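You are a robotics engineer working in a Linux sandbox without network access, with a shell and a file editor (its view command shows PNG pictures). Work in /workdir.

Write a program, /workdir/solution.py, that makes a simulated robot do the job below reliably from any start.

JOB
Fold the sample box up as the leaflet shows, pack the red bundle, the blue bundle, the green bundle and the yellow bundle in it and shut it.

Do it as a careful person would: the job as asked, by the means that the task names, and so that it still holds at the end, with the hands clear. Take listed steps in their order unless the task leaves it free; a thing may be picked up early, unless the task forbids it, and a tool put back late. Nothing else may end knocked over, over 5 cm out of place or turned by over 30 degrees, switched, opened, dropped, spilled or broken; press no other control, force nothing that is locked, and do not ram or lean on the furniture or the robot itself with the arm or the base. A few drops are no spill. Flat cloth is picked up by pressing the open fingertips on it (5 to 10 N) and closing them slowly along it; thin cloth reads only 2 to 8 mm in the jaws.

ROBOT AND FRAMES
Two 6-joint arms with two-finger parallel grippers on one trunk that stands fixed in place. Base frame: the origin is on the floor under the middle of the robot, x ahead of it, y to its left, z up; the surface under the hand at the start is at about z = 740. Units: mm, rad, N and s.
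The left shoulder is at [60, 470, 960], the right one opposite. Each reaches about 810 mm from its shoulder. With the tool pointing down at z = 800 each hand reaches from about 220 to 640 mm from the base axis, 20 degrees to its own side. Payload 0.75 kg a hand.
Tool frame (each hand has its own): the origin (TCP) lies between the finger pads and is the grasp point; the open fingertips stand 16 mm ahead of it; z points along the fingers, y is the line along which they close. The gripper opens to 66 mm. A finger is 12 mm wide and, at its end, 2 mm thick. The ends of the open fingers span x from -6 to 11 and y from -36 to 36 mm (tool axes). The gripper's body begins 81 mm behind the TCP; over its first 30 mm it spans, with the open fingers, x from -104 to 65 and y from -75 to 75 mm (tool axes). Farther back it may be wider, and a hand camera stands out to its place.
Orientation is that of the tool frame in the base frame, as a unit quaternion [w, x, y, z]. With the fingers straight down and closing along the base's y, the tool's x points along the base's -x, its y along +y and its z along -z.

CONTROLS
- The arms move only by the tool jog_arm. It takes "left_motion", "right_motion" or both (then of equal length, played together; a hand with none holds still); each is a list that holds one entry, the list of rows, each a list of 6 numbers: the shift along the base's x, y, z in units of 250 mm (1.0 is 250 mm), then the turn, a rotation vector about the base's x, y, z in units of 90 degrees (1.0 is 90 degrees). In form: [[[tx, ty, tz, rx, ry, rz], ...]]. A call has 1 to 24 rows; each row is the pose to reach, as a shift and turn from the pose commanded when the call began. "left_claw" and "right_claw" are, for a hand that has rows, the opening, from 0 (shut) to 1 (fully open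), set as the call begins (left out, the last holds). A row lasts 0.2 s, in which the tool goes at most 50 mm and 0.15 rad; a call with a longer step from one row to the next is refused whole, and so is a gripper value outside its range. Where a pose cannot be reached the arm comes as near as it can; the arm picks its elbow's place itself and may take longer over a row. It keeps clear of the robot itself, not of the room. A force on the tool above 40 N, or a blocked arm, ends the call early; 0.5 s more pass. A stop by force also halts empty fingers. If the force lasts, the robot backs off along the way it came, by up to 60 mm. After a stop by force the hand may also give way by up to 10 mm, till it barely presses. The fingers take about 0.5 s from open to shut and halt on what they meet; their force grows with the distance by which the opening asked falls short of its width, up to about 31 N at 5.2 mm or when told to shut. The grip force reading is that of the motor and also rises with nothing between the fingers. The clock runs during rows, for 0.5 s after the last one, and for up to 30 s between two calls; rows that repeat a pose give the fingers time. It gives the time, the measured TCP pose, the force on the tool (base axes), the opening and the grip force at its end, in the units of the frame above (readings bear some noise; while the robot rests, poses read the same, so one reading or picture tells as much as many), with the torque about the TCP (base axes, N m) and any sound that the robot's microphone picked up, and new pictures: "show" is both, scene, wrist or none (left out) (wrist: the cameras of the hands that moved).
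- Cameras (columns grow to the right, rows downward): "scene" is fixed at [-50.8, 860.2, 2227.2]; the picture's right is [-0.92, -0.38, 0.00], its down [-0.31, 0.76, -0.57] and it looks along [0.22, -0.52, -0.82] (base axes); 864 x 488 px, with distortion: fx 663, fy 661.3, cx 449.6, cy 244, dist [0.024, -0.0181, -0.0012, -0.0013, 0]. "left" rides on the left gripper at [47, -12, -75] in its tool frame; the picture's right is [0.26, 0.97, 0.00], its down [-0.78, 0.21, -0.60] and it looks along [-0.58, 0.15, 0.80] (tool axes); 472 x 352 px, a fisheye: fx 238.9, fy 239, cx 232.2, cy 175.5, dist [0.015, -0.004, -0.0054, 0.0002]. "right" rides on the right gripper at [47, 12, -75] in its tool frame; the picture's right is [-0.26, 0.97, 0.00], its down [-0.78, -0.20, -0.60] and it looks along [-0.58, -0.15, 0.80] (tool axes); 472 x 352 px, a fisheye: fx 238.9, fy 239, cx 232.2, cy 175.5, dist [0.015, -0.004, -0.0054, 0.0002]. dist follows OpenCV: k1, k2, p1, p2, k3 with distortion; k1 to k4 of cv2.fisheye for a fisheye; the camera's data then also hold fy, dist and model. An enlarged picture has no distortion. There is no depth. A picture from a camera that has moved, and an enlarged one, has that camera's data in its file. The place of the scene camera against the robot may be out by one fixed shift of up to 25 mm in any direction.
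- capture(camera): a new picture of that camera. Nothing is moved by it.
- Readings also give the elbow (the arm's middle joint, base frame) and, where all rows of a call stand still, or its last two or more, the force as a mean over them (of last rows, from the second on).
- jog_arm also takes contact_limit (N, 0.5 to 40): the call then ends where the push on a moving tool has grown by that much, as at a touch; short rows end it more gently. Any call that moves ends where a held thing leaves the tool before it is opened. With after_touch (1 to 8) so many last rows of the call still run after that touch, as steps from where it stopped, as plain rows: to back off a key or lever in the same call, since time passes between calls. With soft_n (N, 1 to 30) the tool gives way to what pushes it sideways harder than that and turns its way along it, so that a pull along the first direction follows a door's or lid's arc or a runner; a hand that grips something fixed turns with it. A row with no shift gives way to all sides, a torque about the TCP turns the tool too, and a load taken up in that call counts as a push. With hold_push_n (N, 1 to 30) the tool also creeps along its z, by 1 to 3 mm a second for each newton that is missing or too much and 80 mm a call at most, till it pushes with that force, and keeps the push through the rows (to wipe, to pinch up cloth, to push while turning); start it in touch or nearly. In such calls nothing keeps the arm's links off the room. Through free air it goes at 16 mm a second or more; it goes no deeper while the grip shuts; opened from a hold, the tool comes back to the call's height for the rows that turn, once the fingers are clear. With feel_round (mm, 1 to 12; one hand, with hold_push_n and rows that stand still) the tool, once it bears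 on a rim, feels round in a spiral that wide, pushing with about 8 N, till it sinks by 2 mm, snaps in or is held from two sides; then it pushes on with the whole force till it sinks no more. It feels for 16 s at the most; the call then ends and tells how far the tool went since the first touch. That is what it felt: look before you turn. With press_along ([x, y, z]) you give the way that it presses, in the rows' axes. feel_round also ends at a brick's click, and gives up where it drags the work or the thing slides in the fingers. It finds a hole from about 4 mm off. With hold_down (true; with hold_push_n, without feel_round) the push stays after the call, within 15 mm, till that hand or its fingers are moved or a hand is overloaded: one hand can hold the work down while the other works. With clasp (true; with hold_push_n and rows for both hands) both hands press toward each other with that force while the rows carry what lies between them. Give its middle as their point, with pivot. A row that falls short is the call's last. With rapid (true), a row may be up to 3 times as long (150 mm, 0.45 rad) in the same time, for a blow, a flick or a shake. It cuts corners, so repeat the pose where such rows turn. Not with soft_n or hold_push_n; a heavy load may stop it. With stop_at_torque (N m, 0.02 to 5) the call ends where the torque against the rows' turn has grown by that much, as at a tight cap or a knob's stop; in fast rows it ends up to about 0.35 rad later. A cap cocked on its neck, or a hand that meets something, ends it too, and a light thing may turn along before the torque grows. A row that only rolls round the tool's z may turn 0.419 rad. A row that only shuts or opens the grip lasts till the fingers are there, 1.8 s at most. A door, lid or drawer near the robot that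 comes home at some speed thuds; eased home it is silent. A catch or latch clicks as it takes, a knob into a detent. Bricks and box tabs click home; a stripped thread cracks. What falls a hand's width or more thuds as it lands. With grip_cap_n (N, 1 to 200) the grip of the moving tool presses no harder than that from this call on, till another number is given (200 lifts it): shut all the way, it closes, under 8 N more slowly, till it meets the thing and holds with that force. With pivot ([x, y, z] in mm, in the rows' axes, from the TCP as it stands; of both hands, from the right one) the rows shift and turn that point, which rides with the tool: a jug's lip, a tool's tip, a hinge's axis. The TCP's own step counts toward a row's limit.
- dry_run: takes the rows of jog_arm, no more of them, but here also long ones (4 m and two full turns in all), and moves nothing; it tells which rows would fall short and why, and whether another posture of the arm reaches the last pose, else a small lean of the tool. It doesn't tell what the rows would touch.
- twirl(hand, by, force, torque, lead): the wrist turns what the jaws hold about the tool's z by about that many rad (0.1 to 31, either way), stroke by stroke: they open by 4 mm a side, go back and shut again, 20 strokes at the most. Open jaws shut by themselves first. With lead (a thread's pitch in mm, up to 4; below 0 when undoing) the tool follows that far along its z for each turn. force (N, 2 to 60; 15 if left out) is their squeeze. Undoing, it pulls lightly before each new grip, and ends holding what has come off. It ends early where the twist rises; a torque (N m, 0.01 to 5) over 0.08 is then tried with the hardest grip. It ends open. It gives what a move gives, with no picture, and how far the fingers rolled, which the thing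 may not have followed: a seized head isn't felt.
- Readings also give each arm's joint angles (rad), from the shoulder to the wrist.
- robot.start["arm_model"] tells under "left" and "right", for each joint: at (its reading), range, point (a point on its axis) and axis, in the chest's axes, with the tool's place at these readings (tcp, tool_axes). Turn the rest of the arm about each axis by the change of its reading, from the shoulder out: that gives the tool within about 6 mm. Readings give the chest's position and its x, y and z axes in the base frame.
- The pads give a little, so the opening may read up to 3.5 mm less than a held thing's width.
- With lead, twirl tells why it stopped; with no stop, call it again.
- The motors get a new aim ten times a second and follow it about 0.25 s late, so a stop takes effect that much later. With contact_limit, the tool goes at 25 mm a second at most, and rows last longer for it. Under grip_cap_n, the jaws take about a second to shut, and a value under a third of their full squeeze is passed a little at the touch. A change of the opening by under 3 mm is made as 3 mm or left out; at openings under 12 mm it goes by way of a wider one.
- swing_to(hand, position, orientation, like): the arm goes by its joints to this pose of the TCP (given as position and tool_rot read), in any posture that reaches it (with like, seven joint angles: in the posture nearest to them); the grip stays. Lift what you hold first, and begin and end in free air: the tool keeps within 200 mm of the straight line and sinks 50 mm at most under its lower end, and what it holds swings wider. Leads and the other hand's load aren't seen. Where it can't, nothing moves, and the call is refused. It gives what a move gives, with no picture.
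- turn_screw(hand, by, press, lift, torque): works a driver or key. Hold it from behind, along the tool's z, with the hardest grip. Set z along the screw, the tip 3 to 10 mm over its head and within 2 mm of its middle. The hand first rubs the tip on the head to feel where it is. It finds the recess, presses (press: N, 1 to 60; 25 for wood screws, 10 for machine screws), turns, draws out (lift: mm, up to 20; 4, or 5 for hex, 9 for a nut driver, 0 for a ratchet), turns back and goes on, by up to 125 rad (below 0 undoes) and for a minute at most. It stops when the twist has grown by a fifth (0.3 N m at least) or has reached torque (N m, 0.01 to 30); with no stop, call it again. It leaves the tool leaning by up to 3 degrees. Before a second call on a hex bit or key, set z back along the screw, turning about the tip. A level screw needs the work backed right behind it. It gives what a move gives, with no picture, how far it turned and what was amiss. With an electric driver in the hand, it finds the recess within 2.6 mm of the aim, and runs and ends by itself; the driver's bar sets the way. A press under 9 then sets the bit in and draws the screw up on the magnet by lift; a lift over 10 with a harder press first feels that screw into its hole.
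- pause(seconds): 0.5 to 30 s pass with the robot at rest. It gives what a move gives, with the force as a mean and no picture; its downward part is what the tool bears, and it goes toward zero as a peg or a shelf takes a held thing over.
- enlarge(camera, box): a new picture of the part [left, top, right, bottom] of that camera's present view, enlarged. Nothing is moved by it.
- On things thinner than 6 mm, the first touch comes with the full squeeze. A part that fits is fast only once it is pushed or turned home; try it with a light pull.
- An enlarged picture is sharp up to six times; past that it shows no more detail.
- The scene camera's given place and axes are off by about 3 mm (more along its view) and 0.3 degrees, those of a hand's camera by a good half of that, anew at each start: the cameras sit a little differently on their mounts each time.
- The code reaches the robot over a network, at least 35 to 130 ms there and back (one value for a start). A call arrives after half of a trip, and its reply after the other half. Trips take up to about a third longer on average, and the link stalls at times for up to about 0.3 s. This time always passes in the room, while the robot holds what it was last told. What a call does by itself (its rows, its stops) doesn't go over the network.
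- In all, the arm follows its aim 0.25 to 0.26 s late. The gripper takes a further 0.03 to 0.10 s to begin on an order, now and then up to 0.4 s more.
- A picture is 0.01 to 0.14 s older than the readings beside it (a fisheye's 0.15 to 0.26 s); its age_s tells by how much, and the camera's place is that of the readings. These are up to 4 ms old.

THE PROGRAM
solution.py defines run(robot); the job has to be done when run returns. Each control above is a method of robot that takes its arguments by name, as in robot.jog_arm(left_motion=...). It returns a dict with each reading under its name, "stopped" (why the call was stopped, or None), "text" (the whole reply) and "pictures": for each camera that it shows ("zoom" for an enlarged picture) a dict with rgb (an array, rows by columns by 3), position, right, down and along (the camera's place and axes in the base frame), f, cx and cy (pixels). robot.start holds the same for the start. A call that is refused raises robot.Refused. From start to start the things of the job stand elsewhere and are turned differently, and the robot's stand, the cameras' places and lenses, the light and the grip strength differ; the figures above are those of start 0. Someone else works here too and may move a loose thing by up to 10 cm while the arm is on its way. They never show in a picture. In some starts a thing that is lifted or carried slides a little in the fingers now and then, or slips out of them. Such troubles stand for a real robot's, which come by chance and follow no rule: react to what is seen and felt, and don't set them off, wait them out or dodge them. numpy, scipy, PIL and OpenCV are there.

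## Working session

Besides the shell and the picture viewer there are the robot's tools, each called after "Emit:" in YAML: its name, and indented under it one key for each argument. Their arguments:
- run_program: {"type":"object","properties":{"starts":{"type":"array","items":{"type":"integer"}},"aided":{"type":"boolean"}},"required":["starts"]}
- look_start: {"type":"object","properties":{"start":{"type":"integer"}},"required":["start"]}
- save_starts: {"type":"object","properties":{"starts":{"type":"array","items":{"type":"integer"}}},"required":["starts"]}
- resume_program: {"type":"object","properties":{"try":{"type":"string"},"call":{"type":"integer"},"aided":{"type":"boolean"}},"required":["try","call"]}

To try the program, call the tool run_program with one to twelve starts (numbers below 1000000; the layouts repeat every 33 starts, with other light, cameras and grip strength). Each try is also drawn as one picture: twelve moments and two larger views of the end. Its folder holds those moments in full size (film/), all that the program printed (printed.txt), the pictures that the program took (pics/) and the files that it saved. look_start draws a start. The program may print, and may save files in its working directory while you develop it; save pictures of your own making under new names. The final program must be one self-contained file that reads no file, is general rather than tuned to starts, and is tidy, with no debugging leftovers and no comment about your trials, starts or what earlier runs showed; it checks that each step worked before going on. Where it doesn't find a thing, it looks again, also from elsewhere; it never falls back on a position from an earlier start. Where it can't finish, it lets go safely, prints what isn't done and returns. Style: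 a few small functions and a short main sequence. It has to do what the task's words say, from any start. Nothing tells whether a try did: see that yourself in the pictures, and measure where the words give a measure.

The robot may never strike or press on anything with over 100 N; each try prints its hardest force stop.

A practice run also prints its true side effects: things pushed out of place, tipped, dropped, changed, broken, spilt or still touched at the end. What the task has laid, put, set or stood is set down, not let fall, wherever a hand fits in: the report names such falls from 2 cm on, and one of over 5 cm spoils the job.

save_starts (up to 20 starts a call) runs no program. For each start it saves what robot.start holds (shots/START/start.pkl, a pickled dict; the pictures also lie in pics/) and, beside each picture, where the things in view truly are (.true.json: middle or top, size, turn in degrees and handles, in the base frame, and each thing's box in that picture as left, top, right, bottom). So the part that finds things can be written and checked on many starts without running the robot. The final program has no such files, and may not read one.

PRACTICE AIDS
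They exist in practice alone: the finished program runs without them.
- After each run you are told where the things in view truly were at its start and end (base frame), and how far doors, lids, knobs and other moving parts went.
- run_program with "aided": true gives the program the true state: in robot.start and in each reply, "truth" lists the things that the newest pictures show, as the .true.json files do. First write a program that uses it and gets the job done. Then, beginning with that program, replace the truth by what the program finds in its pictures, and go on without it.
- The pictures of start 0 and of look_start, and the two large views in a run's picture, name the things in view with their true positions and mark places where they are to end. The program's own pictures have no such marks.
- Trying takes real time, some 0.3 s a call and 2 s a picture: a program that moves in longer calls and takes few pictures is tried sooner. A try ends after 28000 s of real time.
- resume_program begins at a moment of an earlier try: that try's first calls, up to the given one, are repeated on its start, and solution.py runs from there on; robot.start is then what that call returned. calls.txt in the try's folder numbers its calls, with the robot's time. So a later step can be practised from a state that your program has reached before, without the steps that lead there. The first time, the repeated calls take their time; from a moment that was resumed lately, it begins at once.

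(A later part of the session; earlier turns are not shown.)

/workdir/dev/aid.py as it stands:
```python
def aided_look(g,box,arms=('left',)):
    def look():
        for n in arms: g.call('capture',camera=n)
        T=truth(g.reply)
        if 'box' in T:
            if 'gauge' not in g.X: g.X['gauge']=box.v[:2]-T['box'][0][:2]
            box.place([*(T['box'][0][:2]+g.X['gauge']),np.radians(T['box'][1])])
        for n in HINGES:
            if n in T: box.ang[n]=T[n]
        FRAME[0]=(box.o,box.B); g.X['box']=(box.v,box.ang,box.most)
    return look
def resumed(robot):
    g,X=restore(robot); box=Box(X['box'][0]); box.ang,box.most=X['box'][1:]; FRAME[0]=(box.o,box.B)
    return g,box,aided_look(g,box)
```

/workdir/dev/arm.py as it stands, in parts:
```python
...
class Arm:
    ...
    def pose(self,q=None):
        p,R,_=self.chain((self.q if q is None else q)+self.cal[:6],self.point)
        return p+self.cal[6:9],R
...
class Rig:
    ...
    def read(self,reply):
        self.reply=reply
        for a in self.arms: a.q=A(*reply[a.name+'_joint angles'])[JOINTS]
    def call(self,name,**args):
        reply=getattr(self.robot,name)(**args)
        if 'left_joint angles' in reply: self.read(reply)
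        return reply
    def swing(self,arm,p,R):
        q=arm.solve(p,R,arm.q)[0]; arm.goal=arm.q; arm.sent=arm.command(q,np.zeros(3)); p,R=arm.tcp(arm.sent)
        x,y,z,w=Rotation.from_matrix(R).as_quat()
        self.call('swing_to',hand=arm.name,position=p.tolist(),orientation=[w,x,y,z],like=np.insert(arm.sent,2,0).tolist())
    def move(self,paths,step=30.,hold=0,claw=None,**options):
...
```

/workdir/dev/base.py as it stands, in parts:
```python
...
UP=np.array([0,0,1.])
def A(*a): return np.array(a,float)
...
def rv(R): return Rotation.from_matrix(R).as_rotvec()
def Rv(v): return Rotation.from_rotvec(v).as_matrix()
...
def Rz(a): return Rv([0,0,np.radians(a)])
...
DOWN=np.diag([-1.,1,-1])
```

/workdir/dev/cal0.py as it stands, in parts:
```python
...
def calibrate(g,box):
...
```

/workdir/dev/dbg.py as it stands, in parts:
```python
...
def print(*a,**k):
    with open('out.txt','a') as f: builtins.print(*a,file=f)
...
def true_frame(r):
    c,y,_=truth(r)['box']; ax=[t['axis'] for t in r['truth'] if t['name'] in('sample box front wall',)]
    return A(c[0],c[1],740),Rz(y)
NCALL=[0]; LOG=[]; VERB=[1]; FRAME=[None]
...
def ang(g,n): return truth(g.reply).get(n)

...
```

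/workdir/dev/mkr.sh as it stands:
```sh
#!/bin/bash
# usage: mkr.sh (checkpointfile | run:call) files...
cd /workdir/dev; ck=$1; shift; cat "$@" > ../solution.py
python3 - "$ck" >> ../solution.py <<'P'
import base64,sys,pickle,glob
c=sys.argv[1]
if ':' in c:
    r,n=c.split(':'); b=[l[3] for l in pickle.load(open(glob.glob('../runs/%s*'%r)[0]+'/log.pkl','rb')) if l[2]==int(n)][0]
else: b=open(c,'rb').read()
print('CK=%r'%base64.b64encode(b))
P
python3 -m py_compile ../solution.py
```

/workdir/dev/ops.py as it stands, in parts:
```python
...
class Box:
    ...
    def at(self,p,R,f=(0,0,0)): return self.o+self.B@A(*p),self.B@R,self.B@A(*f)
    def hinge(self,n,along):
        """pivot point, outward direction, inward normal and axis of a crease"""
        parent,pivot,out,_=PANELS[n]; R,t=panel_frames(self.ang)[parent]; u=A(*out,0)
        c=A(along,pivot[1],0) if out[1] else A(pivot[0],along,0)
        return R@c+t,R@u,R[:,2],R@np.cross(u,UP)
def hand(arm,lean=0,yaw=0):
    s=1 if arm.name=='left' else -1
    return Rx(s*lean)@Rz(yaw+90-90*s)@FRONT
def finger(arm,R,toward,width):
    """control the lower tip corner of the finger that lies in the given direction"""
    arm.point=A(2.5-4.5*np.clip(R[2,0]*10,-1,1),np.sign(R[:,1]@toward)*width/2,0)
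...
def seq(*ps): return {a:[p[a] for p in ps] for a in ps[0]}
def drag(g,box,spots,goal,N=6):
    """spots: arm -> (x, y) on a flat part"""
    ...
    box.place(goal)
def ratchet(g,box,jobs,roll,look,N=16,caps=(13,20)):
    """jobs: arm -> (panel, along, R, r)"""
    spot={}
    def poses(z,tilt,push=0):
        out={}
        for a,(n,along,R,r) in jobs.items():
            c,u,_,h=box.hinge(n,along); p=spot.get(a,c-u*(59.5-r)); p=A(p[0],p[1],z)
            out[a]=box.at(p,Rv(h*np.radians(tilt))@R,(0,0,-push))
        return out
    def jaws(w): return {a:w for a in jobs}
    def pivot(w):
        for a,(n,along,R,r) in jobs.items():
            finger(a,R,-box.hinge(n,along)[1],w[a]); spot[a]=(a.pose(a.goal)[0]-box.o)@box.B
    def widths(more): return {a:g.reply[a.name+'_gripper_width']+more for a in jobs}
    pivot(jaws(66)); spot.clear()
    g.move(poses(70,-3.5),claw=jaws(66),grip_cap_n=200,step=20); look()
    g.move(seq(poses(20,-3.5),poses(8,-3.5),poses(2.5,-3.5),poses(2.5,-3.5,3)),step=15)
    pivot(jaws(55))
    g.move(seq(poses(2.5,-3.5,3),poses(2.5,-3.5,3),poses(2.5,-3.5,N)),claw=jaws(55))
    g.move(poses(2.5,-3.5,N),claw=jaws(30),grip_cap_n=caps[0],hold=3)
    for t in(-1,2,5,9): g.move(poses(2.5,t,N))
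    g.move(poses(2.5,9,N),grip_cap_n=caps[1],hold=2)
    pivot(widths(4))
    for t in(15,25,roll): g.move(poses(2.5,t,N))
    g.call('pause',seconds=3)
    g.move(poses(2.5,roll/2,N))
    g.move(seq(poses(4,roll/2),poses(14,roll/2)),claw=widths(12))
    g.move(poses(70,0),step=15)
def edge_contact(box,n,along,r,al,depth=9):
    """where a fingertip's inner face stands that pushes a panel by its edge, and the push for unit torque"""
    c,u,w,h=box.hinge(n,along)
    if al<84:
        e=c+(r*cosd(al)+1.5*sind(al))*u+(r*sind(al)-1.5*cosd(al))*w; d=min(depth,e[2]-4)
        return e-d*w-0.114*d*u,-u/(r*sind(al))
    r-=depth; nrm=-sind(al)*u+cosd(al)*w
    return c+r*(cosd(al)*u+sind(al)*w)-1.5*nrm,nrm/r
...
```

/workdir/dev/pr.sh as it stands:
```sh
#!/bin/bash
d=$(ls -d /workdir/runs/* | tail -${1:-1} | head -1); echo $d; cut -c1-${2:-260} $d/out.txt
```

```bash
cd /workdir/dev; ./pr.sh 1 170
```

```text
/workdir/runs/029_start13
27 l 0.4,-40.5,9.4 e 0.4,-0.5,-2.6 F -0,2,4 w0  r 0.6,251.5,9.5 e 0.6,1.5,-2.5 F -1,-2,3 w0   | 407,94,741 y-174 t0
28 l -0.1,-40.9,3.0 e -0.1,-0.9,-0.0 F -2,3,16 w0  r 0.4,251.3,2.1 e 0.4,1.3,-0.9 F -2,0,13 w0   | 407,94,741 y-174 t0
29 l 16.5,-38.3,3.6 e 3.1,-0.1,0.6 F -8,5,4 w0  r 44.1,252.4,3.2 e 0.3,2.3,0.2 F -10,-3,4 w0   | 388,90,741 y-178 t0
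30 l 17.1,-37.6,68.3 e 3.7,0.7,-1.7 F 1,1,-6 w0  r 42.1,250.7,68.2 e -1.7,0.6,-1.8 F -1,1,-6 w0   | 388,90,742 y-178 t0
32 l -86.3,-67.7,71.0 e -0.0,-2.7,1.0 F 13,-7,2 w66  r -74.6,272.0,69.3 e -1.0,2.0,-0.7 F 13,6,1 w66   | 388,90,742 y-178 t0
34 l -87.5,-67.9,3.9 e -1.2,-2.9,1.4 F 3,-1,14 w65  r -73.3,272.3,2.8 e 0.3,2.3,0.3 F -0,0,12 w65   | 388,90,742 y-178 t0
35 l -96.3,-67.7,3.3 e -4.5,-2.7,0.8 F 2,0,19 w55  r -80.7,272.0,1.1 e -1.6,2.0,-1.4 F 2,1,24 w54   | 388,90,742 y-178 t0
36 l -96.8,-68.0,3.1 e -5.0,-3.0,0.6 F 6,-4,23 w49  r -81.5,272.2,1.1 e -2.5,2.1,-1.4 F -5,-2,22 w50   | 390,89,742 y-178 t0
37 l -95.8,-67.9,2.9 e -4.0,-2.9,0.4 F -10,3,14 w49  r -81.3,271.8,1.3 e -2.3,1.7,-1.2 F -12,-6,12 w50   | LS=2 LW=3 390,89,742 y-178 t0
38 l -95.2,-68.3,2.2 e -3.4,-3.3,-0.3 F -11,5,13 w49  r -80.6,271.7,0.8 e -1.5,1.7,-1.7 F -13,-6,12 w50   | LS=6 LW=7 390,89,742 y-178 t0
39 l -95.5,-68.1,3.0 e -3.8,-3.1,0.5 F -11,6,13 w49  r -80.6,271.7,1.5 e -1.6,1.7,-1.0 F -12,-5,12 w50   | LS=9 LW=10 390,89,742 y-178 t0
40 l -96.0,-68.9,2.8 e -4.2,-3.8,0.3 F -11,5,13 w48  r -80.4,271.5,1.0 e -1.3,1.5,-1.5 F -13,-5,12 w49   | LS=13 LW=15 390,89,742 y-178 t0
41 l -89.2,-68.6,0.4 e 2.5,-3.5,-2.1 F -2,1,17 w30  r -75.3,272.5,-0.1 e 3.8,2.4,-2.6 F -1,-1,15 w32   | 388,90,742 y-178 t0
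42 l -99.6,-68.5,2.1 e 2.6,-3.5,-0.4 F -4,2,17 w30  r -84.6,272.6,0.8 e 4.1,2.5,-1.7 F -4,-2,17 w32   | 388,90,742 y-178 t0
43 l -99.8,-68.9,2.6 e 2.4,-3.9,0.1 F -4,3,17 w29  r -83.5,271.5,1.2 e 5.2,1.5,-1.3 F -4,-2,16 w31   | 388,90,742 y-178 t0
44 l -99.4,-69.0,1.9 e 2.8,-3.9,-0.6 F 2,-1,18 w29  r -83.1,270.4,0.7 e 5.6,0.4,-1.8 F 2,1,15 w31   | 388,90,742 y-178 t0
46 l -99.8,-67.8,2.4 e 2.4,-2.8,-0.1 F 11,-9,28 w30  r -85.4,271.1,1.3 e 3.3,1.1,-1.2 F 11,5,26 w32   | 388,90,742 y-178 t0
47 l -106.7,-64.9,15.3 e -4.4,0.1,1.3 F -9,6,-5 w42  r -91.6,271.2,13.5 e -2.9,1.2,-0.5 F -3,-2,-6 w44   | 389,89,742 y-179 t0
48 l -102.0,-64.3,69.8 e 0.2,0.7,-0.2 F 11,-7,2 w42  r -90.5,270.2,70.0 e -1.8,0.2,-0.0 F 13,5,1 w44   | 389,89,742 y-179 t0
49 l 86.0,-57.4,68.3 e -0.3,-2.4,-1.7 F -5,6,-4 w66  r 73.3,246.6,67.1 e -0.3,1.6,-2.9 F -7,-9,-4 w66   | 389,89,742 y-179 t0
51 l 87.3,-56.9,2.7 e 1.0,-1.9,0.2 F -1,2,15 w66  r 73.0,247.6,2.5 e -0.6,2.6,0.0 F 0,1,13 w66   | 389,89,742 y-179 t0
52 l 97.3,-57.7,1.5 e 5.5,-2.6,-1.0 F 1,3,22 w56  r 77.1,247.9,1.8 e -2.1,2.9,-0.7 F -3,-3,22 w58   | 388,89,742 y-179 t0
53 l 94.4,-57.5,1.9 e 2.6,-2.4,-0.6 F 2,-2,19 w47  r 76.8,247.8,2.2 e -2.4,2.8,-0.3 F -3,-2,22 w57   | 388,89,742 y-179 t0
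54 l 94.5,-57.3,1.5 e 2.7,-2.2,-1.0 F 6,-9,22 w47  r 76.9,247.9,2.0 e -2.2,2.8,-0.5 F 7,8,25 w57   | RS=2 RW=4 388,89,742 y-179 t0
55 l 94.4,-57.2,1.1 e 2.6,-2.1,-1.4 F 6,-9,24 w47  r 76.6,248.4,1.8 e -2.5,3.4,-0.7 F 5,6,23 w57   | RS=5 RW=8 388,89,742 y-179 t0
56 l 93.9,-56.9,1.2 e 2.1,-1.9,-1.3 F 7,-8,21 w47  r 76.7,247.8,2.1 e -2.5,2.7,-0.5 F 3,4,24 w56   | RS=8 RW=12 388,89,742 y-179 t0
57 l 94.4,-56.9,1.5 e 2.6,-1.9,-1.0 F 7,-8,24 w47  r 68.3,248.9,0.5 e -10.8,3.9,-2.0 F -4,-0,13 w31   | RS=12 387,88,742 y-179 t0
58 l 94.7,-56.7,1.1 e 2.9,-1.7,-1.4 F 6,-8,24 w46  r 71.5,249.2,0.2 e -7.7,4.2,-2.3 F 1,3,17 w32   | RS=13 387,88,742 y-180 t0
59 l 96.1,-56.7,1.9 e 2.0,-1.7,-0.6 F 8,-8,22 w46  r 79.5,249.3,1.4 e -9.1,4.3,-1.1 F 0,4,18 w29   | RS=18 387,88,742 y-180 t0
60 l 97.5,-56.7,1.6 e 3.5,-1.7,-0.9 F 8,-9,24 w45  r 80.2,249.6,1.1 e -8.4,4.5,-1.4 F 2,4,18 w30   | RS=28 387,88,742 y-180 t0
61 l 96.4,-56.4,2.0 e 2.4,-1.4,-0.5 F 7,-8,22 w45  r 79.9,249.1,0.8 e -8.7,4.0,-1.7 F 3,4,18 w29   | RS=39 387,87,742 y-180 t0
63 l 99.4,-56.5,2.8 e 5.4,-1.4,0.3 F -0,1,13 w41  r 80.7,249.0,2.2 e -7.9,3.9,-0.3 F -9,-6,9 w31   | RS=21 387,87,742 y-180 t0
64 l 100.2,-57.8,9.0 e 6.1,-2.8,-5.0 F -1,2,-6 w53  r 89.3,249.2,11.3 e 0.7,4.1,-2.7 F -6,-4,-6 w43   | RS=14 388,86,742 y180 t0
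65 l 93.6,-56.2,67.8 e -0.5,-1.2,-2.2 F -6,8,-4 w53  r 88.9,246.4,67.7 e 0.3,1.4,-2.3 F -7,-8,-4 w43   | RS=14 388,86,742 y180 t0
wall 68 calls 65
```

```bash
cd /workdir/dev; python3 - <<'P'
s=open('ops.py').read()
a=s.index('def ratchet'); b=s.index('def edge_contact')
s=s[:a]+'''def ratchet(g,box,jobs,roll,look,N=16,cap=16):
    """jobs: arm -> (panel, along, R, r)"""
    spot={}
    def poses(z,tilt,push=0,pull=0):
        out={}
        for a,(n,along,R,r) in jobs.items():
            c,u,_,h=box.hinge(n,along); p=spot.get(a,c-u*7); p=A(p[0],p[1],z)
            out[a]=box.at(p,Rv(h*np.radians(tilt))@R,-push*UP-pull*u)
        return out
    def jaws(more): return {a:j[3]+more for a,j in jobs.items()}
    def pivot(w):
        for a,(n,along,R,r) in jobs.items():
            finger(a,R,-box.hinge(n,along)[1],w[a]); spot[a]=(a.pose(a.goal)[0]-box.o)@box.B
    def widths(more): return {a:g.reply[a.name+'_gripper_width']+more for a in jobs}
    def show(tag): print('  ',tag,[(j[0],round(widths(0)[a]),round(g.reply[a.name+'_contact_force'][2]),ang(g,j[0])) for a,j in jobs.items()])
    pivot(jaws(14)); spot.clear()
    g.move(poses(70,-4),claw=jaws(14),grip_cap_n=200,step=20); look()
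    g.move(seq(poses(20,-4),poses(8,-4),poses(2.5,-4),poses(2.5,-4,3)),step=15)
    pivot(jaws(3))
    g.move(seq(poses(2.5,-4,3),poses(2.5,-4,3),poses(2.5,-4,N)),claw=jaws(2))
    g.move(poses(2.5,-4,N,3),claw=jaws(-16),grip_cap_n=cap,hold=3); show('shut')
    pivot(jaws(0))
    g.move(seq(*[poses(2.5,t,N,3) for t in(-2,0,3,7,11,15)])); show('15')
    g.move(poses(2.5,roll,N,3)); show('top')
    g.call('pause',seconds=3)
    g.move(poses(2.5,roll/2,N))
    g.move(seq(poses(4,roll/2),poses(14,roll/2)),claw=widths(12))
    g.move(poses(70,0),step=15); look(); show('rest')
'''+s[b:]
open('ops.py','w').write(s)
P
cat > e11.py <<'P'
@guarded
def run(robot):
    g=Rig(robot); g.X={}; L,R=g.arms; VERB[0]=0
    o,B=true_frame(robot.start)
    g.swing(L,A(350,200,1000),DOWN); g.swing(R,A(350,-200,1000),DOWN)
    box=Box(calibrate(g,A(o[0],o[1],rv(B)[2]))); look=aided_look(g,box)
    g.move({L:(A(400,150,900),Rz(-90)@DOWN),R:(A(400,-200,900),Rz(90)@DOWN)}); look(); print(g.X['gauge'],NCALL[0])
    drag(g,box,{L:(0,-40),R:(0,250)},A(368,86,np.pi)); look(); print(box.v)
    ratchet(g,box,{L:('LS',-65,hand(L),49.3),R:('LW',265,hand(R),41)},38,look,16)
    drag(g,box,{L:(0,-40),R:(0,250)},A(400,86,np.pi)); look(); print(box.v)
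    ratchet(g,box,{L:('RS',-55,hand(L),49.3),R:('RW',245,hand(R),41)},38,look,14)
    print(NCALL[0])
P
./mk.sh base.py model.py fit0.py arm.py dbg.py cal0.py ops.py aid.py e11.py
cat > prs.sh <<'P'
#!/bin/bash
for d in $(ls -d /workdir/runs/* | tail -${1:-1}); do echo $d; cut -c1-${2:-200} $d/out.txt; done
P
chmod +x prs.sh
```

```text
(no output)
```

Emit:
run_program:
  starts: [1,14,22]
  aided: true

```text
start 1: the program ran to its end; ended at 80 s after 59 calls; force stops 0; side effects: none; picture: runs/030_start1/film.png
truly, at the start (base frame, mm): sample box middle [432.0, 69.0, 741.0], turned 175.0 degrees; bundle middle [462.0, 425.0, 752.0], turned -51.0 degrees; sample box inside top [432.0, 67.0, 743.0], turned 175.0 degrees; bundle middle [547.0, 391.0, 752.0], turned 100.0 degrees; bundle middle [467.0, -445.0, 752.0], turned -61.0 degrees; bundle middle [535.0, -349.0, 752.0], turned 156.0 degrees; sample box lid middle [413.0, -158.0, 741.0], turned to 0.0 degrees (shut 90.0, open 0.0); sample box right lid wing middle [302.0, -152.0, 741.0], turned to 0.0 degrees (shut 90.0, open 0.0); sample box back wall middle [422.0, -47.0, 741.0], turned to -0.0 degrees (shut 90.0, open 0.0); sample box right front ear middle [321.0, 196.0, 741.0], turned to -0.0 degrees (shut 90.0, open 0.0); sample box front wall middle [441.0, 185.0, 741.0], turned to -0.0 degrees (shut 90.0, open 0.0); sample box wall top middle [444.0, 212.0, 741.0], turned to -0.0 degrees (shut 90.0, open 0.0); sample box inner wall middle [446.0, 240.0, 741.0], turned to 0.0 degrees (shut 90.0, open 0.0); sample box lid flap middle [404.0, -264.0, 741.0], turned to 0.0 degrees (shut 90.0, open 0.0); sample box right back ear middle [302.0, -37.0, 741.0], turned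 to 0.0 degrees (shut 90.0, open 0.0); sample box left lid wing middle [523.0, -170.0, 741.0], turned to 0.0 degrees (shut 90.0, open 0.0)
truly, at the end (base frame, mm): sample box middle [402.0, 83.0, 742.0], turned 179.0 degrees; bundle middle [462.0, 425.0, 752.0], turned -51.0 degrees; sample box inside top [402.0, 81.0, 743.0], turned 179.0 degrees; bundle middle [547.0, 391.0, 752.0], turned 100.0 degrees; bundle middle [467.0, -445.0, 752.0], turned -61.0 degrees; bundle middle [535.0, -349.0, 752.0], turned 156.0 degrees; sample box right lid wing middle [287.0, -146.0, 742.0], turned to 0.0 degrees (shut 90.0, open 0.0); sample box right side middle [281.0, 85.0, 741.0], turned to -0.0 degrees (shut 90.0, open 0.0); sample box right front ear middle [284.0, 202.0, 742.0], turned to 0.3 degrees (shut 90.0, open 0.0); sample box lid middle [398.0, -145.0, 741.0], turned to 0.0 degrees (shut 90.0, open 0.0); sample box right back ear middle [279.0, -31.0, 742.0], turned to 0.1 degrees (shut 90.0, open 0.0); sample box front wall middle [405.0, 199.0, 742.0], turned to 0.0 degrees (shut 90.0, open 0.0); sample box lid flap middle [396.0, -251.0, 742.0], turned to 0.1 degrees (shut 90.0, open 0.0); sample box wall top middle [405.0, 227.0, 742.0], turned to -0.0 degrees (shut 90.0, open 0.0); sample box back wall middle [400.0, -34.0, 741.0], turned to -0.0 degrees (shut 90.0, open 0.0); sample box inner wall middle [406.0, 254.0, 742.0], turned to -0.0 degrees (shut 90.0, open 0.0)
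truly, parts that move: sample box lid turns from 90 (shut) to 0 (open) degrees: 0 at the start, 0 to 0 on the way, 0 at the end; sample box right lid wing turns from 90 (shut) to 0 (open) degrees: 0 at the start, 0 to 0 on the way, 0 at the end; sample box back wall turns from 90 (shut) to 0 (open) degrees: -0 at the start, -0 to -0 on the way, -0 at the end; sample box right front ear turns from 90 (shut) to 0 (open) degrees: -0 at the start, -0 to 0.3 on the way, 0.3 at the end; sample box front wall turns from 90 (shut) to 0 (open) degrees: -0 at the start, -0 to 0.1 on the way, 0 at the end; sample box wall top turns from 90 (shut) to 0 (open) degrees: -0 at the start, -0 to -0 on the way, -0 at the end; sample box inner wall turns from 90 (shut) to 0 (open) degrees: 0 at the start, 0 to 0 on the way, -0 at the end; sample box lid flap turns from 90 (shut) to 0 (open) degrees: 0 at the start, 0 to 0.1 on the way, 0.1 at the end

start 14: the program ran to its end; ended at 80 s after 59 calls; force stops 0; side effects: none; picture: runs/030_start14/film.png
truly, at the start (base frame, mm): sample box middle [383.0, 61.0, 741.0], turned -175.0 degrees; bundle middle [320.0, 413.0, 752.0], turned -22.0 degrees; sample box inside top [383.0, 59.0, 743.0], turned -175.0 degrees; bundle middle [494.0, 353.0, 752.0], turned -29.0 degrees; bundle middle [419.0, -389.0, 752.0], turned 90.0 degrees; bundle middle [630.0, -380.0, 752.0], turned -29.0 degrees; sample box front wall middle [373.0, 177.0, 741.0], turned to -0.0 degrees (shut 90.0, open 0.0); sample box wall top middle [371.0, 205.0, 741.0], turned to -0.0 degrees (shut 90.0, open 0.0); sample box inner wall middle [368.0, 232.0, 741.0], turned to 0.0 degrees (shut 90.0, open 0.0); sample box left front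 ear middle [493.0, 188.0, 741.0], turned to -0.0 degrees (shut 90.0, open 0.0); sample box right front ear middle [252.0, 168.0, 741.0], turned to -0.0 degrees (shut 90.0, open 0.0); sample box left side middle [504.0, 71.0, 741.0], turned to 0.0 degrees (shut 90.0, open 0.0); sample box right side middle [262.0, 51.0, 741.0], turned to 0.0 degrees (shut 90.0, open 0.0); sample box right back ear middle [272.0, -65.0, 741.0], turned to 0.0 degrees (shut 90.0, open 0.0); sample box right lid wing middle [292.0, -178.0, 741.0], turned to 0.0 degrees (shut 90.0, open 0.0); sample box back wall middle [393.0, -55.0, 741.0], turned to -0.0 degrees (shut 90.0, open 0.0)
truly, at the end (base frame, mm): sample box middle [401.0, 83.0, 742.0], turned -179.0 degrees; bundle middle [320.0, 413.0, 752.0], turned -22.0 degrees; sample box inside top [401.0, 81.0, 743.0], turned -179.0 degrees; bundle middle [494.0, 353.0, 752.0], turned -29.0 degrees; bundle middle [419.0, -389.0, 752.0], turned 90.0 degrees; bundle middle [630.0, -380.0, 752.0], turned -29.0 degrees; sample box right lid wing middle [293.0, -149.0, 748.0], turned to 19.7 degrees (shut 90.0, open 0.0); sample box right side middle [280.0, 81.0, 748.0], turned to 15.3 degrees (shut 90.0, open 0.0); sample box right front ear middle [279.0, 199.0, 748.0], turned to 0.0 degrees (shut 90.0, open 0.0); sample box lid middle [403.0, -145.0, 741.0], turned to 0.0 degrees (shut 90.0, open 0.0); sample box right back ear middle [282.0, -34.0, 748.0], turned to 0.0 degrees (shut 90.0, open 0.0); sample box front wall middle [399.0, 199.0, 742.0], turned to 0.1 degrees (shut 90.0, open 0.0); sample box lid flap middle [405.0, -251.0, 742.0], turned to 0.1 degrees (shut 90.0, open 0.0); sample box wall top middle [399.0, 227.0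, 742.0], turned to -0.0 degrees (shut 90.0, open 0.0); sample box back wall middle [402.0, -34.0, 742.0], turned to -0.0 degrees (shut 90.0, open 0.0); sample box inner wall middle [399.0, 254.0, 742.0], turned to -0.0 degrees (shut 90.0, open 0.0)
truly, parts that move: sample box front wall turns from 90 (shut) to 0 (open) degrees: -0 at the start, -0 to 0.1 on the way, 0.1 at the end; sample box wall top turns from 90 (shut) to 0 (open) degrees: -0 at the start, -0 to -0 on the way, -0 at the end; sample box inner wall turns from 90 (shut) to 0 (open) degrees: 0 at the start, 0 to 0 on the way, -0 at the end; sample box left front ear turns from 90 (shut) to 0 (open) degrees: -0 at the start, -0 to 0.4 on the way, 0.4 at the end; sample box right front ear turns from 90 (shut) to 0 (open) degrees: -0 at the start, -0 to -0 on the way, 0 at the end; sample box left side turns from 90 (shut) to 0 (open) degrees: 0 at the start, 0 to 1 on the way, 1 at the end; sample box right side turns from 90 (shut) to 0 (open) degrees: 0 at the start, 0 to 41.7 on the way, 15.3 at the end; sample box right back ear turns from 90 (shut) to 0 (open) degrees: 0 at the start, 0 to 0 on the way, 0 at the end

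start 22: the program ran to its end; ended at 83 s after 59 calls; force stops 0; side effects: none; picture: runs/030_start22/film.png
truly, at the start (base frame, mm): sample box middle [466.0, 52.0, 741.0], turned -178.0 degrees; bundle middle [358.0, 374.0, 752.0], turned 55.0 degrees; sample box inside top [466.0, 51.0, 743.0], turned -178.0 degrees; bundle middle [468.0, 373.0, 752.0], turned -111.0 degrees; bundle middle [384.0, -366.0, 752.0], turned 105.0 degrees; bundle middle [566.0, -363.0, 752.0], turned 108.0 degrees; sample box right lid wing middle [365.0, -183.0, 741.0], turned to 0.0 degrees (shut 90.0, open 0.0); sample box right back ear middle [350.0, -68.0, 741.0], turned to 0.0 degrees (shut 90.0, open 0.0); sample box right front ear middle [340.0, 165.0, 741.0], turned to -0.0 degrees (shut 90.0, open 0.0); sample box inner wall middle [458.0, 224.0, 741.0], turned to 0.0 degrees (shut 90.0, open 0.0); sample box wall top middle [460.0, 196.0, 741.0], turned to -0.0 degrees (shut 90.0, open 0.0); sample box front wall middle [461.0, 169.0, 741.0], turned to -0.0 degrees (shut 90.0, open 0.0); sample box lid middle [476.0, -175.0, 741.0], turned to 0.0 degrees (shut 90.0, open 0.0); sample box back wall middle [471.0, -64.0, 741.0], turned to -0.0 degrees (shut 90.0, open 0.0); sample box right side middle [345.0, 47.0, 741.0], turned to 0.0 degrees (shut 90.0, open 0.0); sample box lid flap middle [480.0, -281.0, 741.0], turned to 0.0 degrees (shut 90.0, open 0.0)
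truly, at the end (base frame, mm): sample box middle [400.0, 88.0, 742.0], turned -179.0 degrees; bundle middle [358.0, 374.0, 752.0], turned 55.0 degrees; sample box inside top [400.0, 86.0, 743.0], turned -179.0 degrees; bundle middle [468.0, 373.0, 752.0], turned -111.0 degrees; bundle middle [384.0, -366.0, 752.0], turned 105.0 degrees; bundle middle [566.0, -363.0, 752.0], turned 108.0 degrees; sample box right lid wing middle [293.0, -144.0, 748.0], turned to 18.6 degrees (shut 90.0, open 0.0); sample box right side middle [279.0, 86.0, 742.0], turned to 0.0 degrees (shut 90.0, open 0.0); sample box right front ear middle [277.0, 203.0, 742.0], turned to 0.6 degrees (shut 90.0, open 0.0); sample box lid middle [403.0, -140.0, 741.0], turned to 0.0 degrees (shut 90.0, open 0.0); sample box right back ear middle [280.0, -30.0, 742.0], turned to 0.1 degrees (shut 90.0, open 0.0); sample box front wall middle [398.0, 204.0, 742.0], turned to 0.0 degrees (shut 90.0, open 0.0); sample box lid flap middle [404.0, -246.0, 742.0], turned to 0.1 degrees (shut 90.0, open 0.0); sample box wall top middle [398.0, 232.0, 742.0], turned to 0.0 degrees (shut 90.0, open 0.0); sample box back wall middle [401.0, -29.0, 742.0], turned to -0.0 degrees (shut 90.0, open 0.0); sample box inner wall middle [398.0, 259.0, 742.0], turned to 0.0 degrees (shut 90.0, open 0.0)
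truly, parts that move: sample box right lid wing turns from 90 (shut) to 0 (open) degrees: 0 at the start, 0 to 41.6 on the way, 18.6 at the end; sample box right back ear turns from 90 (shut) to 0 (open) degrees: 0 at the start, 0 to 0.1 on the way, 0.1 at the end; sample box right front ear turns from 90 (shut) to 0 (open) degrees: -0 at the start, -0 to 0.7 on the way, 0.6 at the end; sample box inner wall turns from 90 (shut) to 0 (open) degrees: 0 at the start, 0 to 0 on the way, 0 at the end; sample box wall top turns from 90 (shut) to 0 (open) degrees: -0 at the start, -0 to -0 on the way, 0 at the end; sample box front wall turns from 90 (shut) to 0 (open) degrees: -0 at the start, -0 to 0.1 on the way, 0 at the end; sample box lid turns from 90 (shut) to 0 (open) degrees: 0 at the start, 0 to 0 on the way, 0 at the end; sample box back wall turns from 90 (shut) to 0 (open) degrees: -0 at the start, -0 to -0 on the way, -0 at the end
```

```bash
cd /workdir/dev; ./prs.sh 3 120
```

```text
/workdir/runs/030_start1
cal [433.8  72.1] 175.48902688975986 [0.6 0.7 0.4 0.5 0.7 0.6 0.9 0.7 0.9 0.7 0.6 0.5 0.6 0.4] [array([ -1.4,   1.4,   3
[1.8 3.1] 25
[380.8  86.1   3.1]
   shut [('LS', 46, 21, -0.0), ('LW', 41, 22, 0.1)]
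   15 [('LS', 32, 15, 0.1), ('LW', 26, 17, 1.8)]
   top [('LS', 32, 13, 0.1), ('LW', 25, 16, 2.0)]
   rest [('LS', 45, 1, 1.4), ('LW', 38, 1, 2.4)]
[403.8  86.1   3.1]
   shut [('RS', 38, 24, -0.0), ('RW', 33, 20, 0.0)]
   15 [('RS', 32, 20, -0.0), ('RW', 24, 18, 0.0)]
   top [('RS', 32, 18, -0.0), ('RW', 23, 18, 0.0)]
   rest [('RS', 45, -2, -0.0), ('RW', 37, -4, 0.0)]
59
wall 75 calls 59
/workdir/runs/030_start14
cal [383.7  65.1] -175.12306746537868 [0.9 1.2 0.4 1.  0.8 0.9 0.4 1.  0.8 1.1 1.  0.7 0.5 0.7] [array([  7.5,   0.1,   
[0.7 4.1] 25
[368.7  85.1  -3.1]
   shut [('LS', 44, 24, 0.0), ('LW', 43, 21, 0.1)]
   15 [('LS', 36, 15, 0.0), ('LW', 38, 15, 17.8)]
   top [('LS', 31, 12, 0.0), ('LW', 24, 12, 8.9)]
   rest [('LS', 45, 2, 0.8), ('LW', 37, 1, 8.9)]
[401.7  86.1  -3.1]
   shut [('RS', 42, 23, -0.0), ('RW', 38, 22, 0.0)]
   15 [('RS', 41, 27, 18.7), ('RW', 38, 24, 18.8)]
   top [('RS', 41, 28, 41.5), ('RW', 38, 26, 41.7)]
   rest [('RS', 54, -2, 15.3), ('RW', 50, -4, 19.7)]
59
wall 77 calls 59
/workdir/runs/030_start22
cal [466.6  49. ] -178.33353687275746 [0.7 1.1 0.9 0.7 0.4 0.6 1.1 0.7 1.6 0.7 0.9 0.9 0.6 0.8] [array([ 24.9,   0.1,   
[ 0.6 -3. ] 25
[378.6  82.   -3.1]
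   shut [('LS', 45, 22, -0.0), ('LW', 38, 22, 0.1)]
   15 [('LS', 44, 14, 17.9), ('LW', 37, 16, 18.4)]
   top [('LS', 44, 15, 40.2), ('LW', 37, 17, 39.9)]
   rest [('LS', 56, 1, 16.0), ('LW', 37, 1, 10.9)]
[400.6  85.   -3.1]
   shut [('RS', 40, 22, -0.0), ('RW', 36, 25, 0.0)]
   15 [('RS', 32, 23, 0.0), ('RW', 36, 27, 18.8)]
   top [('RS', 32, 18, 0.0), ('RW', 36, 28, 41.4)]
   rest [('RS', 46, -4, 0.0), ('RW', 48, -4, 18.6)]
59
wall 79 calls 59
```

```bash
cd /workdir/dev; python3 - <<'P'
s=open('ops.py').read()
a=s.index('def ratchet'); b=s.index('def edge_contact')
s=s[:a]+'''def ratchet(g,box,jobs,roll,look,N=16,caps=(11,13)):
    """jobs: arm -> (panel, along, R, r)"""
    spot={}
    def poses(z,tilt,push=0,pull=0):
        out={}
        for a,(n,along,R,r) in jobs.items():
            c,u,_,h=box.hinge(n,along); p=spot.get(a,c-u*11); p=A(p[0],p[1],z)
            out[a]=box.at(p,Rv(h*(np.radians(tilt)-3.5/(r+14)))@R,-push*UP-pull*u)
        return out
    def jaws(more): return {a:j[3]+more for a,j in jobs.items()}
    def pivot(w):
        for a,(n,along,R,r) in jobs.items():
            finger(a,R,-box.hinge(n,along)[1],w[a]); spot[a]=(a.pose(a.goal)[0]-box.o)@box.B
    def widths(more): return {a:g.reply[a.name+'_gripper_width']+more for a in jobs}
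    def show(tag): print(tag,*['%s w%.0f F%.0f %s;'%(j[0],widths(0)[a],g.reply[a.name+'_contact_force'][2],ang(g,j[0])) for a,j in jobs.items()],end='| ') if 0 else print('  ',tag,*['%s w%.0f F%.0f a%s;'%(j[0],widths(0)[a],g.reply[a.name+'_contact_force'][2],ang(g,j[0])) for a,j in jobs.items()])
    pivot(jaws(16.7)); spot.clear()
    g.move(poses(70,0),claw=jaws(16.7),grip_cap_n=200,step=20); look()
    g.move(seq(poses(20,0),poses(8,0),poses(2.5,0),poses(2.5,0,N-3)),step=15)
    pivot(jaws(11))
    g.move(poses(2.5,0,N-3),claw=jaws(-10),grip_cap_n=caps[0],hold=4); show('shut')
    g.move(poses(2.5,1,N-3),hold=1)
    g.move(seq(*[poses(2.5,t,N-3) for t in(2,3,4,5,6)])); show('lift')
    g.move(poses(2.5,6,N-3),claw=jaws(16.7),hold=1)
    g.move(poses(2.5,0,N)); show('open')
    g.move(poses(2.5,0,N),claw=jaws(-16),grip_cap_n=caps[1],hold=4); show('shut')
    g.move(seq(*[poses(2.5,t,N,3) for t in(2,5,10,15,20)])); show('20')
    pivot(widths(3))
    g.move(poses(2.5,roll,N,3)); show('top')
    g.call('pause',seconds=3)
    g.move(poses(2.5,roll/2,N))
    g.move(seq(poses(4,roll/2),poses(14,roll/2)),claw=widths(12))
    g.move(poses(70,0),step=15); look(); show('rest')
'''+s[b:]
open('ops.py','w').write(s)
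P
sed -i 's/},38,look/},42,look/' e11.py
./mk.sh base.py model.py fit0.py arm.py dbg.py cal0.py ops.py aid.py e11.py
```

```text
(no output)
```

Emit:
run_program:
  starts: [1,22]
  aided: true

```text
start 1: the program ran to its end; ended at 105 s after 67 calls; force stops 0; side effects: none; picture: runs/031_start1/film.png
truly, at the start (base frame, mm): sample box middle [432.0, 69.0, 741.0], turned 175.0 degrees; bundle middle [462.0, 425.0, 752.0], turned -51.0 degrees; sample box inside top [432.0, 67.0, 743.0], turned 175.0 degrees; bundle middle [547.0, 391.0, 752.0], turned 100.0 degrees; bundle middle [467.0, -445.0, 752.0], turned -61.0 degrees; bundle middle [535.0, -349.0, 752.0], turned 156.0 degrees; sample box lid middle [413.0, -158.0, 741.0], turned to 0.0 degrees (shut 90.0, open 0.0); sample box right lid wing middle [302.0, -152.0, 741.0], turned to 0.0 degrees (shut 90.0, open 0.0); sample box back wall middle [422.0, -47.0, 741.0], turned to -0.0 degrees (shut 90.0, open 0.0); sample box right front ear middle [321.0, 196.0, 741.0], turned to -0.0 degrees (shut 90.0, open 0.0); sample box front wall middle [441.0, 185.0, 741.0], turned to -0.0 degrees (shut 90.0, open 0.0); sample box wall top middle [444.0, 212.0, 741.0], turned to -0.0 degrees (shut 90.0, open 0.0); sample box inner wall middle [446.0, 240.0, 741.0], turned to 0.0 degrees (shut 90.0, open 0.0); sample box lid flap middle [404.0, -264.0, 741.0], turned to 0.0 degrees (shut 90.0, open 0.0); sample box right back ear middle [302.0, -37.0, 741.0], turned to 0.0 degrees (shut 90.0, open 0.0); sample box left lid wing middle [523.0, -170.0, 741.0], turned to 0.0 degrees (shut 90.0, open 0.0)
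truly, at the end (base frame, mm): sample box middle [403.0, 82.0, 742.0], turned 179.0 degrees; bundle middle [462.0, 425.0, 752.0], turned -51.0 degrees; sample box inside top [403.0, 81.0, 743.0], turned 179.0 degrees; bundle middle [547.0, 391.0, 752.0], turned 100.0 degrees; bundle middle [467.0, -445.0, 752.0], turned -61.0 degrees; bundle middle [535.0, -349.0, 752.0], turned 156.0 degrees; sample box right lid wing middle [288.0, -146.0, 748.0], turned to 20.0 degrees (shut 90.0, open 0.0); sample box right side middle [283.0, 85.0, 750.0], turned to 20.3 degrees (shut 90.0, open 0.0); sample box right front ear middle [286.0, 202.0, 750.0], turned to 0.0 degrees (shut 90.0, open 0.0); sample box lid middle [398.0, -145.0, 741.0], turned to 0.0 degrees (shut 90.0, open 0.0); sample box right back ear middle [281.0, -31.0, 750.0], turned to 0.0 degrees (shut 90.0, open 0.0); sample box front wall middle [406.0, 198.0, 742.0], turned to 0.0 degrees (shut 90.0, open 0.0); sample box lid flap middle [395.0, -251.0, 742.0], turned to 0.2 degrees (shut 90.0, open 0.0); sample box wall top middle [406.0, 226.0, 742.0], turned to -0.0 degrees (shut 90.0, open 0.0); sample box inner wall middle [407.0, 254.0, 742.0], turned to -0.0 degrees (shut 90.0, open 0.0); sample box back wall middle [400.0, -34.0, 742.0], turned to -0.0 degrees (shut 90.0, open 0.0)
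truly, parts that move: sample box lid turns from 90 (shut) to 0 (open) degrees: 0 at the start, 0 to 0 on the way, 0 at the end; sample box right lid wing turns from 90 (shut) to 0 (open) degrees: 0 at the start, 0 to 41.9 on the way, 20 at the end; sample box back wall turns from 90 (shut) to 0 (open) degrees: -0 at the start, -0 to -0 on the way, -0 at the end; sample box right front ear turns from 90 (shut) to 0 (open) degrees: -0 at the start, -0 to -0 on the way, 0 at the end; sample box front wall turns from 90 (shut) to 0 (open) degrees: -0 at the start, -0 to -0 on the way, 0 at the end; sample box wall top turns from 90 (shut) to 0 (open) degrees: -0 at the start, -0 to -0 on the way, -0 at the end; sample box inner wall turns from 90 (shut) to 0 (open) degrees: 0 at the start, 0 to 0 on the way, -0 at the end; sample box lid flap turns from 90 (shut) to 0 (open) degrees: 0 at the start, 0 to 0.2 on the way, 0.2 at the end

start 22: the program ran to its end; ended at 107 s after 67 calls; force stops 0; side effects: none; picture: runs/031_start22/film.png
truly, at the start (base frame, mm): sample box middle [466.0, 52.0, 741.0], turned -178.0 degrees; bundle middle [358.0, 374.0, 752.0], turned 55.0 degrees; sample box inside top [466.0, 51.0, 743.0], turned -178.0 degrees; bundle middle [468.0, 373.0, 752.0], turned -111.0 degrees; bundle middle [384.0, -366.0, 752.0], turned 105.0 degrees; bundle middle [566.0, -363.0, 752.0], turned 108.0 degrees; sample box right lid wing middle [365.0, -183.0, 741.0], turned to 0.0 degrees (shut 90.0, open 0.0); sample box right back ear middle [350.0, -68.0, 741.0], turned to 0.0 degrees (shut 90.0, open 0.0); sample box right front ear middle [340.0, 165.0, 741.0], turned to -0.0 degrees (shut 90.0, open 0.0); sample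 box inner wall middle [458.0, 224.0, 741.0], turned to 0.0 degrees (shut 90.0, open 0.0); sample box wall top middle [460.0, 196.0, 741.0], turned to -0.0 degrees (shut 90.0, open 0.0); sample box front wall middle [461.0, 169.0, 741.0], turned to -0.0 degrees (shut 90.0, open 0.0); sample box lid middle [476.0, -175.0, 741.0], turned to 0.0 degrees (shut 90.0, open 0.0); sample box back wall middle [471.0, -64.0, 741.0], turned to -0.0 degrees (shut 90.0, open 0.0); sample box right side middle [345.0, 47.0, 741.0], turned to 0.0 degrees (shut 90.0, open 0.0); sample box lid flap middle [480.0, -281.0, 741.0], turned to 0.0 degrees (shut 90.0, open 0.0)
truly, at the end (base frame, mm): sample box middle [405.0, 88.0, 742.0], turned 180.0 degrees; bundle middle [358.0, 374.0, 752.0], turned 55.0 degrees; sample box inside top [405.0, 86.0, 743.0], turned 180.0 degrees; bundle middle [468.0, 373.0, 752.0], turned -111.0 degrees; bundle middle [384.0, -366.0, 752.0], turned 105.0 degrees; bundle middle [566.0, -363.0, 752.0], turned 108.0 degrees; sample box right lid wing middle [293.0, -142.0, 748.0], turned to 20.2 degrees (shut 90.0, open 0.0); sample box right side middle [285.0, 89.0, 749.0], turned to 18.2 degrees (shut 90.0, open 0.0); sample box right front ear middle [286.0, 207.0, 749.0], turned to 0.0 degrees (shut 90.0, open 0.0); sample box lid middle [403.0, -139.0, 741.0], turned to 0.0 degrees (shut 90.0, open 0.0); sample box right back ear middle [284.0, -27.0, 749.0], turned to 0.0 degrees (shut 90.0, open 0.0); sample box front wall middle [406.0, 204.0, 742.0], turned to 0.1 degrees (shut 90.0, open 0.0); sample box lid flap middle [403.0, -246.0, 742.0], turned to 0.1 degrees (shut 90.0, open 0.0); sample box wall top middle [406.0, 232.0, 742.0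], turned to -0.0 degrees (shut 90.0, open 0.0); sample box back wall middle [404.0, -28.0, 742.0], turned to -0.0 degrees (shut 90.0, open 0.0); sample box inner wall middle [406.0, 260.0, 742.0], turned to -0.0 degrees (shut 90.0, open 0.0)
truly, parts that move: sample box right lid wing turns from 90 (shut) to 0 (open) degrees: 0 at the start, 0 to 43.3 on the way, 20.2 at the end; sample box right back ear turns from 90 (shut) to 0 (open) degrees: 0 at the start, 0 to 0 on the way, 0 at the end; sample box right front ear turns from 90 (shut) to 0 (open) degrees: -0 at the start, -0 to -0 on the way, 0 at the end; sample box inner wall turns from 90 (shut) to 0 (open) degrees: 0 at the start, 0 to 0 on the way, -0 at the end; sample box wall top turns from 90 (shut) to 0 (open) degrees: -0 at the start, -0 to -0 on the way, -0 at the end; sample box front wall turns from 90 (shut) to 0 (open) degrees: -0 at the start, -0 to 0.1 on the way, 0.1 at the end; sample box lid turns from 90 (shut) to 0 (open) degrees: 0 at the start, 0 to 0 on the way, 0 at the end; sample box back wall turns from 90 (shut) to 0 (open) degrees: -0 at the start, -0 to -0 on the way, -0 at the end
```

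```bash
cd /workdir/dev; ./prs.sh 2 120 | grep -v "^cal"
```

```text
/workdir/runs/031_start1
[2.4 3.2] 25
[380.4  86.2   3.1]
   shut LS w58 F22 a0.0; LW w51 F19 a0.0;
   lift LS w58 F13 a6.9; LW w50 F10 a7.3;
   open LS w65 F25 a0.6; LW w57 F22 a0.2;
   shut LS w53 F24 a0.6; LW w48 F21 a0.2;
   20 LS w32 F19 a3.7; LW w25 F15 a5.7;
   top LS w32 F25 a3.7; LW w24 F35 a5.7;
   rest LS w45 F0 a3.7; LW w37 F2 a5.7;
[403.4  86.2   3.1]
   shut RS w53 F22 a0.0; RW w42 F18 a0.0;
   lift RS w52 F22 a6.8; RW w42 F18 a6.5;
   open RS w66 F14 a0.3; RW w58 F12 a0.4;
   shut RS w50 F13 a0.4; RW w38 F12 a0.1;
   20 RS w50 F23 a21.6; RW w38 F22 a20.2;
   top RS w46 F25 a42.6; RW w38 F25 a41.8;
   rest RS w58 F-4 a20.3; RW w50 F-4 a20.0;
67
wall 124 calls 67
/workdir/runs/031_start22
[ 0.8 -2.4] 25
[378.8  81.6  -3.1]
   shut LS w56 F19 a0.0; LW w45 F20 a0.1;
   lift LS w56 F11 a6.8; LW w45 F12 a6.6;
   open LS w66 F21 a0.3; LW w57 F22 a1.1;
   shut LS w55 F22 a0.2; LW w41 F21 a1.1;
   20 LS w34 F16 a0.0; LW w40 F14 a21.3;
   top LS w34 F24 a0.0; LW w38 F16 a42.0;
   rest LS w44 F1 a0.0; LW w50 F1 a18.5;
[401.8  86.6  -3.1]
   shut RS w51 F22 a0.0; RW w43 F23 a0.0;
   lift RS w51 F21 a6.6; RW w43 F24 a6.5;
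   open RS w66 F13 a0.3; RW w59 F18 a0.4;
   shut RS w51 F14 a0.3; RW w41 F16 a0.4;
   20 RS w50 F22 a21.9; RW w41 F24 a21.5;
   top RS w45 F23 a42.1; RW w38 F26 a43.3;
   rest RS w57 F-4 a18.2; RW w50 F-4 a20.2;
67
wall 128 calls 67
```

```bash
cd /workdir/dev; python3 - <<'P'
s=open('ops.py').read()
a=s.index("    g.move(poses(2.5,0,N-3),claw=jaws(-10)"); b=s.index("    pivot(widths(3))")
s=s[:a]+'''    g.move(poses(2.5,0,N-3),claw=jaws(-16),grip_cap_n=caps[0],hold=4); show('shut')
    g.move(poses(2.5,1,N),hold=1)
    for t in STEPS: g.move(seq(*[poses(2.5,u,N+more,3) for u in t])); show(t[-1])
'''+s[b:]
s=s.replace("N=16,caps=(11,13)):","N=16,more=0,caps=(13,13)):").replace("poses(2.5,roll,N,3)","poses(2.5,roll,N+more,3)")
s=s.replace("def ratchet","STEPS=[(2,5,10,15,20)]\ndef ratchet")
open('ops.py','w').write(s)
P
cat > e12.py <<'P'
@guarded
def run(robot):
    g,box,look=resumed(robot); L,R=g.arms
    STEPS[:]=[(3,),(6,),(9,),(12,),(15,),(18,),(22,)]
    global print
    p0=print; print=lambda *a: p0(*a) if a[0]!='  ' else None
    ratchet(g,box,{L:('LS',-65,hand(L),49.3),R:('LW',265,hand(R),41)},42,look,16,7)
P
./mkr.sh 031_start22:31 base.py model.py fit0.py arm.py dbg.py cal0.py ops.py aid.py e12.py; sed -n 29,33p ../runs/031_start22/calls.txt
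```

```text
29 38.7 s jog_arm
30 38.8 s capture
31 40.8 s jog_arm
32 40.9 s capture
33 43.4 s jog_arm
```

Emit:
resume_program:
  try: "031_start22"
  call: 31
  aided: true

```text
start 22: the program ran to its end; ended at 65 s after 18 calls; force stops 0; side effects: none; picture: runs/032_start22/film.png
truly, at the start (base frame, mm): sample box middle [466.0, 52.0, 741.0], turned -178.0 degrees; bundle middle [358.0, 374.0, 752.0], turned 55.0 degrees; sample box inside top [466.0, 51.0, 743.0], turned -178.0 degrees; bundle middle [468.0, 373.0, 752.0], turned -111.0 degrees; bundle middle [384.0, -366.0, 752.0], turned 105.0 degrees; bundle middle [566.0, -363.0, 752.0], turned 108.0 degrees; sample box right lid wing middle [365.0, -183.0, 741.0], turned to 0.0 degrees (shut 90.0, open 0.0); sample box right back ear middle [350.0, -68.0, 741.0], turned to 0.0 degrees (shut 90.0, open 0.0); sample box right front ear middle [340.0, 165.0, 741.0], turned to -0.0 degrees (shut 90.0, open 0.0); sample box inner wall middle [458.0, 224.0, 741.0], turned to 0.0 degrees (shut 90.0, open 0.0); sample box wall top middle [460.0, 196.0, 741.0], turned to -0.0 degrees (shut 90.0, open 0.0); sample box front wall middle [461.0, 169.0, 741.0], turned to -0.0 degrees (shut 90.0, open 0.0); sample box lid middle [476.0, -175.0, 741.0], turned to 0.0 degrees (shut 90.0, open 0.0); sample box back wall middle [471.0, -64.0, 741.0], turned to -0.0 degrees (shut 90.0, open 0.0); sample box right side middle [345.0, 47.0, 741.0], turned to 0.0 degrees (shut 90.0, open 0.0); sample box lid flap middle [480.0, -281.0, 741.0], turned to 0.0 degrees (shut 90.0, open 0.0)
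truly, at the end (base frame, mm): sample box middle [378.0, 83.0, 742.0], turned -178.0 degrees; bundle middle [358.0, 374.0, 752.0], turned 55.0 degrees; bundle middle [468.0, 373.0, 752.0], turned -111.0 degrees; bundle middle [384.0, -366.0, 752.0], turned 105.0 degrees; bundle middle [566.0, -363.0, 752.0], turned 108.0 degrees; sample box left lid wing middle [496.0, -144.0, 746.0], turned to 12.8 degrees (shut 90.0, open 0.0); sample box left front ear middle [494.0, 204.0, 749.0], turned to 0.0 degrees (shut 90.0, open 0.0); sample box left side middle [498.0, 87.0, 749.0], turned to 17.6 degrees (shut 90.0, open 0.0); sample box lid middle [385.0, -144.0, 741.0], turned to 0.0 degrees (shut 90.0, open 0.0); sample box lid flap middle [388.0, -251.0, 742.0], turned to 0.1 degrees (shut 90.0, open 0.0); sample box front wall middle [374.0, 199.0, 742.0], turned to 0.2 degrees (shut 90.0, open 0.0); sample box wall top middle [373.0, 227.0, 742.0], turned to -0.0 degrees (shut 90.0, open 0.0); sample box left back ear middle [501.0, -29.0, 749.0], turned to 0.0 degrees (shut 90.0, open 0.0); sample box inner wall middle [372.0, 255.0, 742.0], turned to -0.0 degrees (shut 90.0, open 0.0); sample box back wall middle [381.0, -33.0, 742.0], turned to -0.0 degrees (shut 90.0, open 0.0); sample box right lid wing middle [274.0, -151.0, 742.0], turned to 0.0 degrees (shut 90.0, open 0.0)
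truly, parts that move: sample box right lid wing turns from 90 (shut) to 0 (open) degrees: 0 at the start, 0 to 0 on the way, 0 at the end; sample box right back ear turns from 90 (shut) to 0 (open) degrees: 0 at the start, 0 to 0 on the way, 0 at the end; sample box right front ear turns from 90 (shut) to 0 (open) degrees: -0 at the start, -0 to -0 on the way, 0 at the end; sample box inner wall turns from 90 (shut) to 0 (open) degrees: 0 at the start, 0 to 0 on the way, -0 at the end; sample box wall top turns from 90 (shut) to 0 (open) degrees: -0 at the start, -0 to -0 on the way, -0 at the end; sample box front wall turns from 90 (shut) to 0 (open) degrees: -0 at the start, -0 to 0.2 on the way, 0.2 at the end; sample box lid turns from 90 (shut) to 0 (open) degrees: 0 at the start, 0 to 0 on the way, 0 at the end; sample box back wall turns from 90 (shut) to 0 (open) degrees: -0 at the start, -0 to -0 on the way, -0 at the end
```

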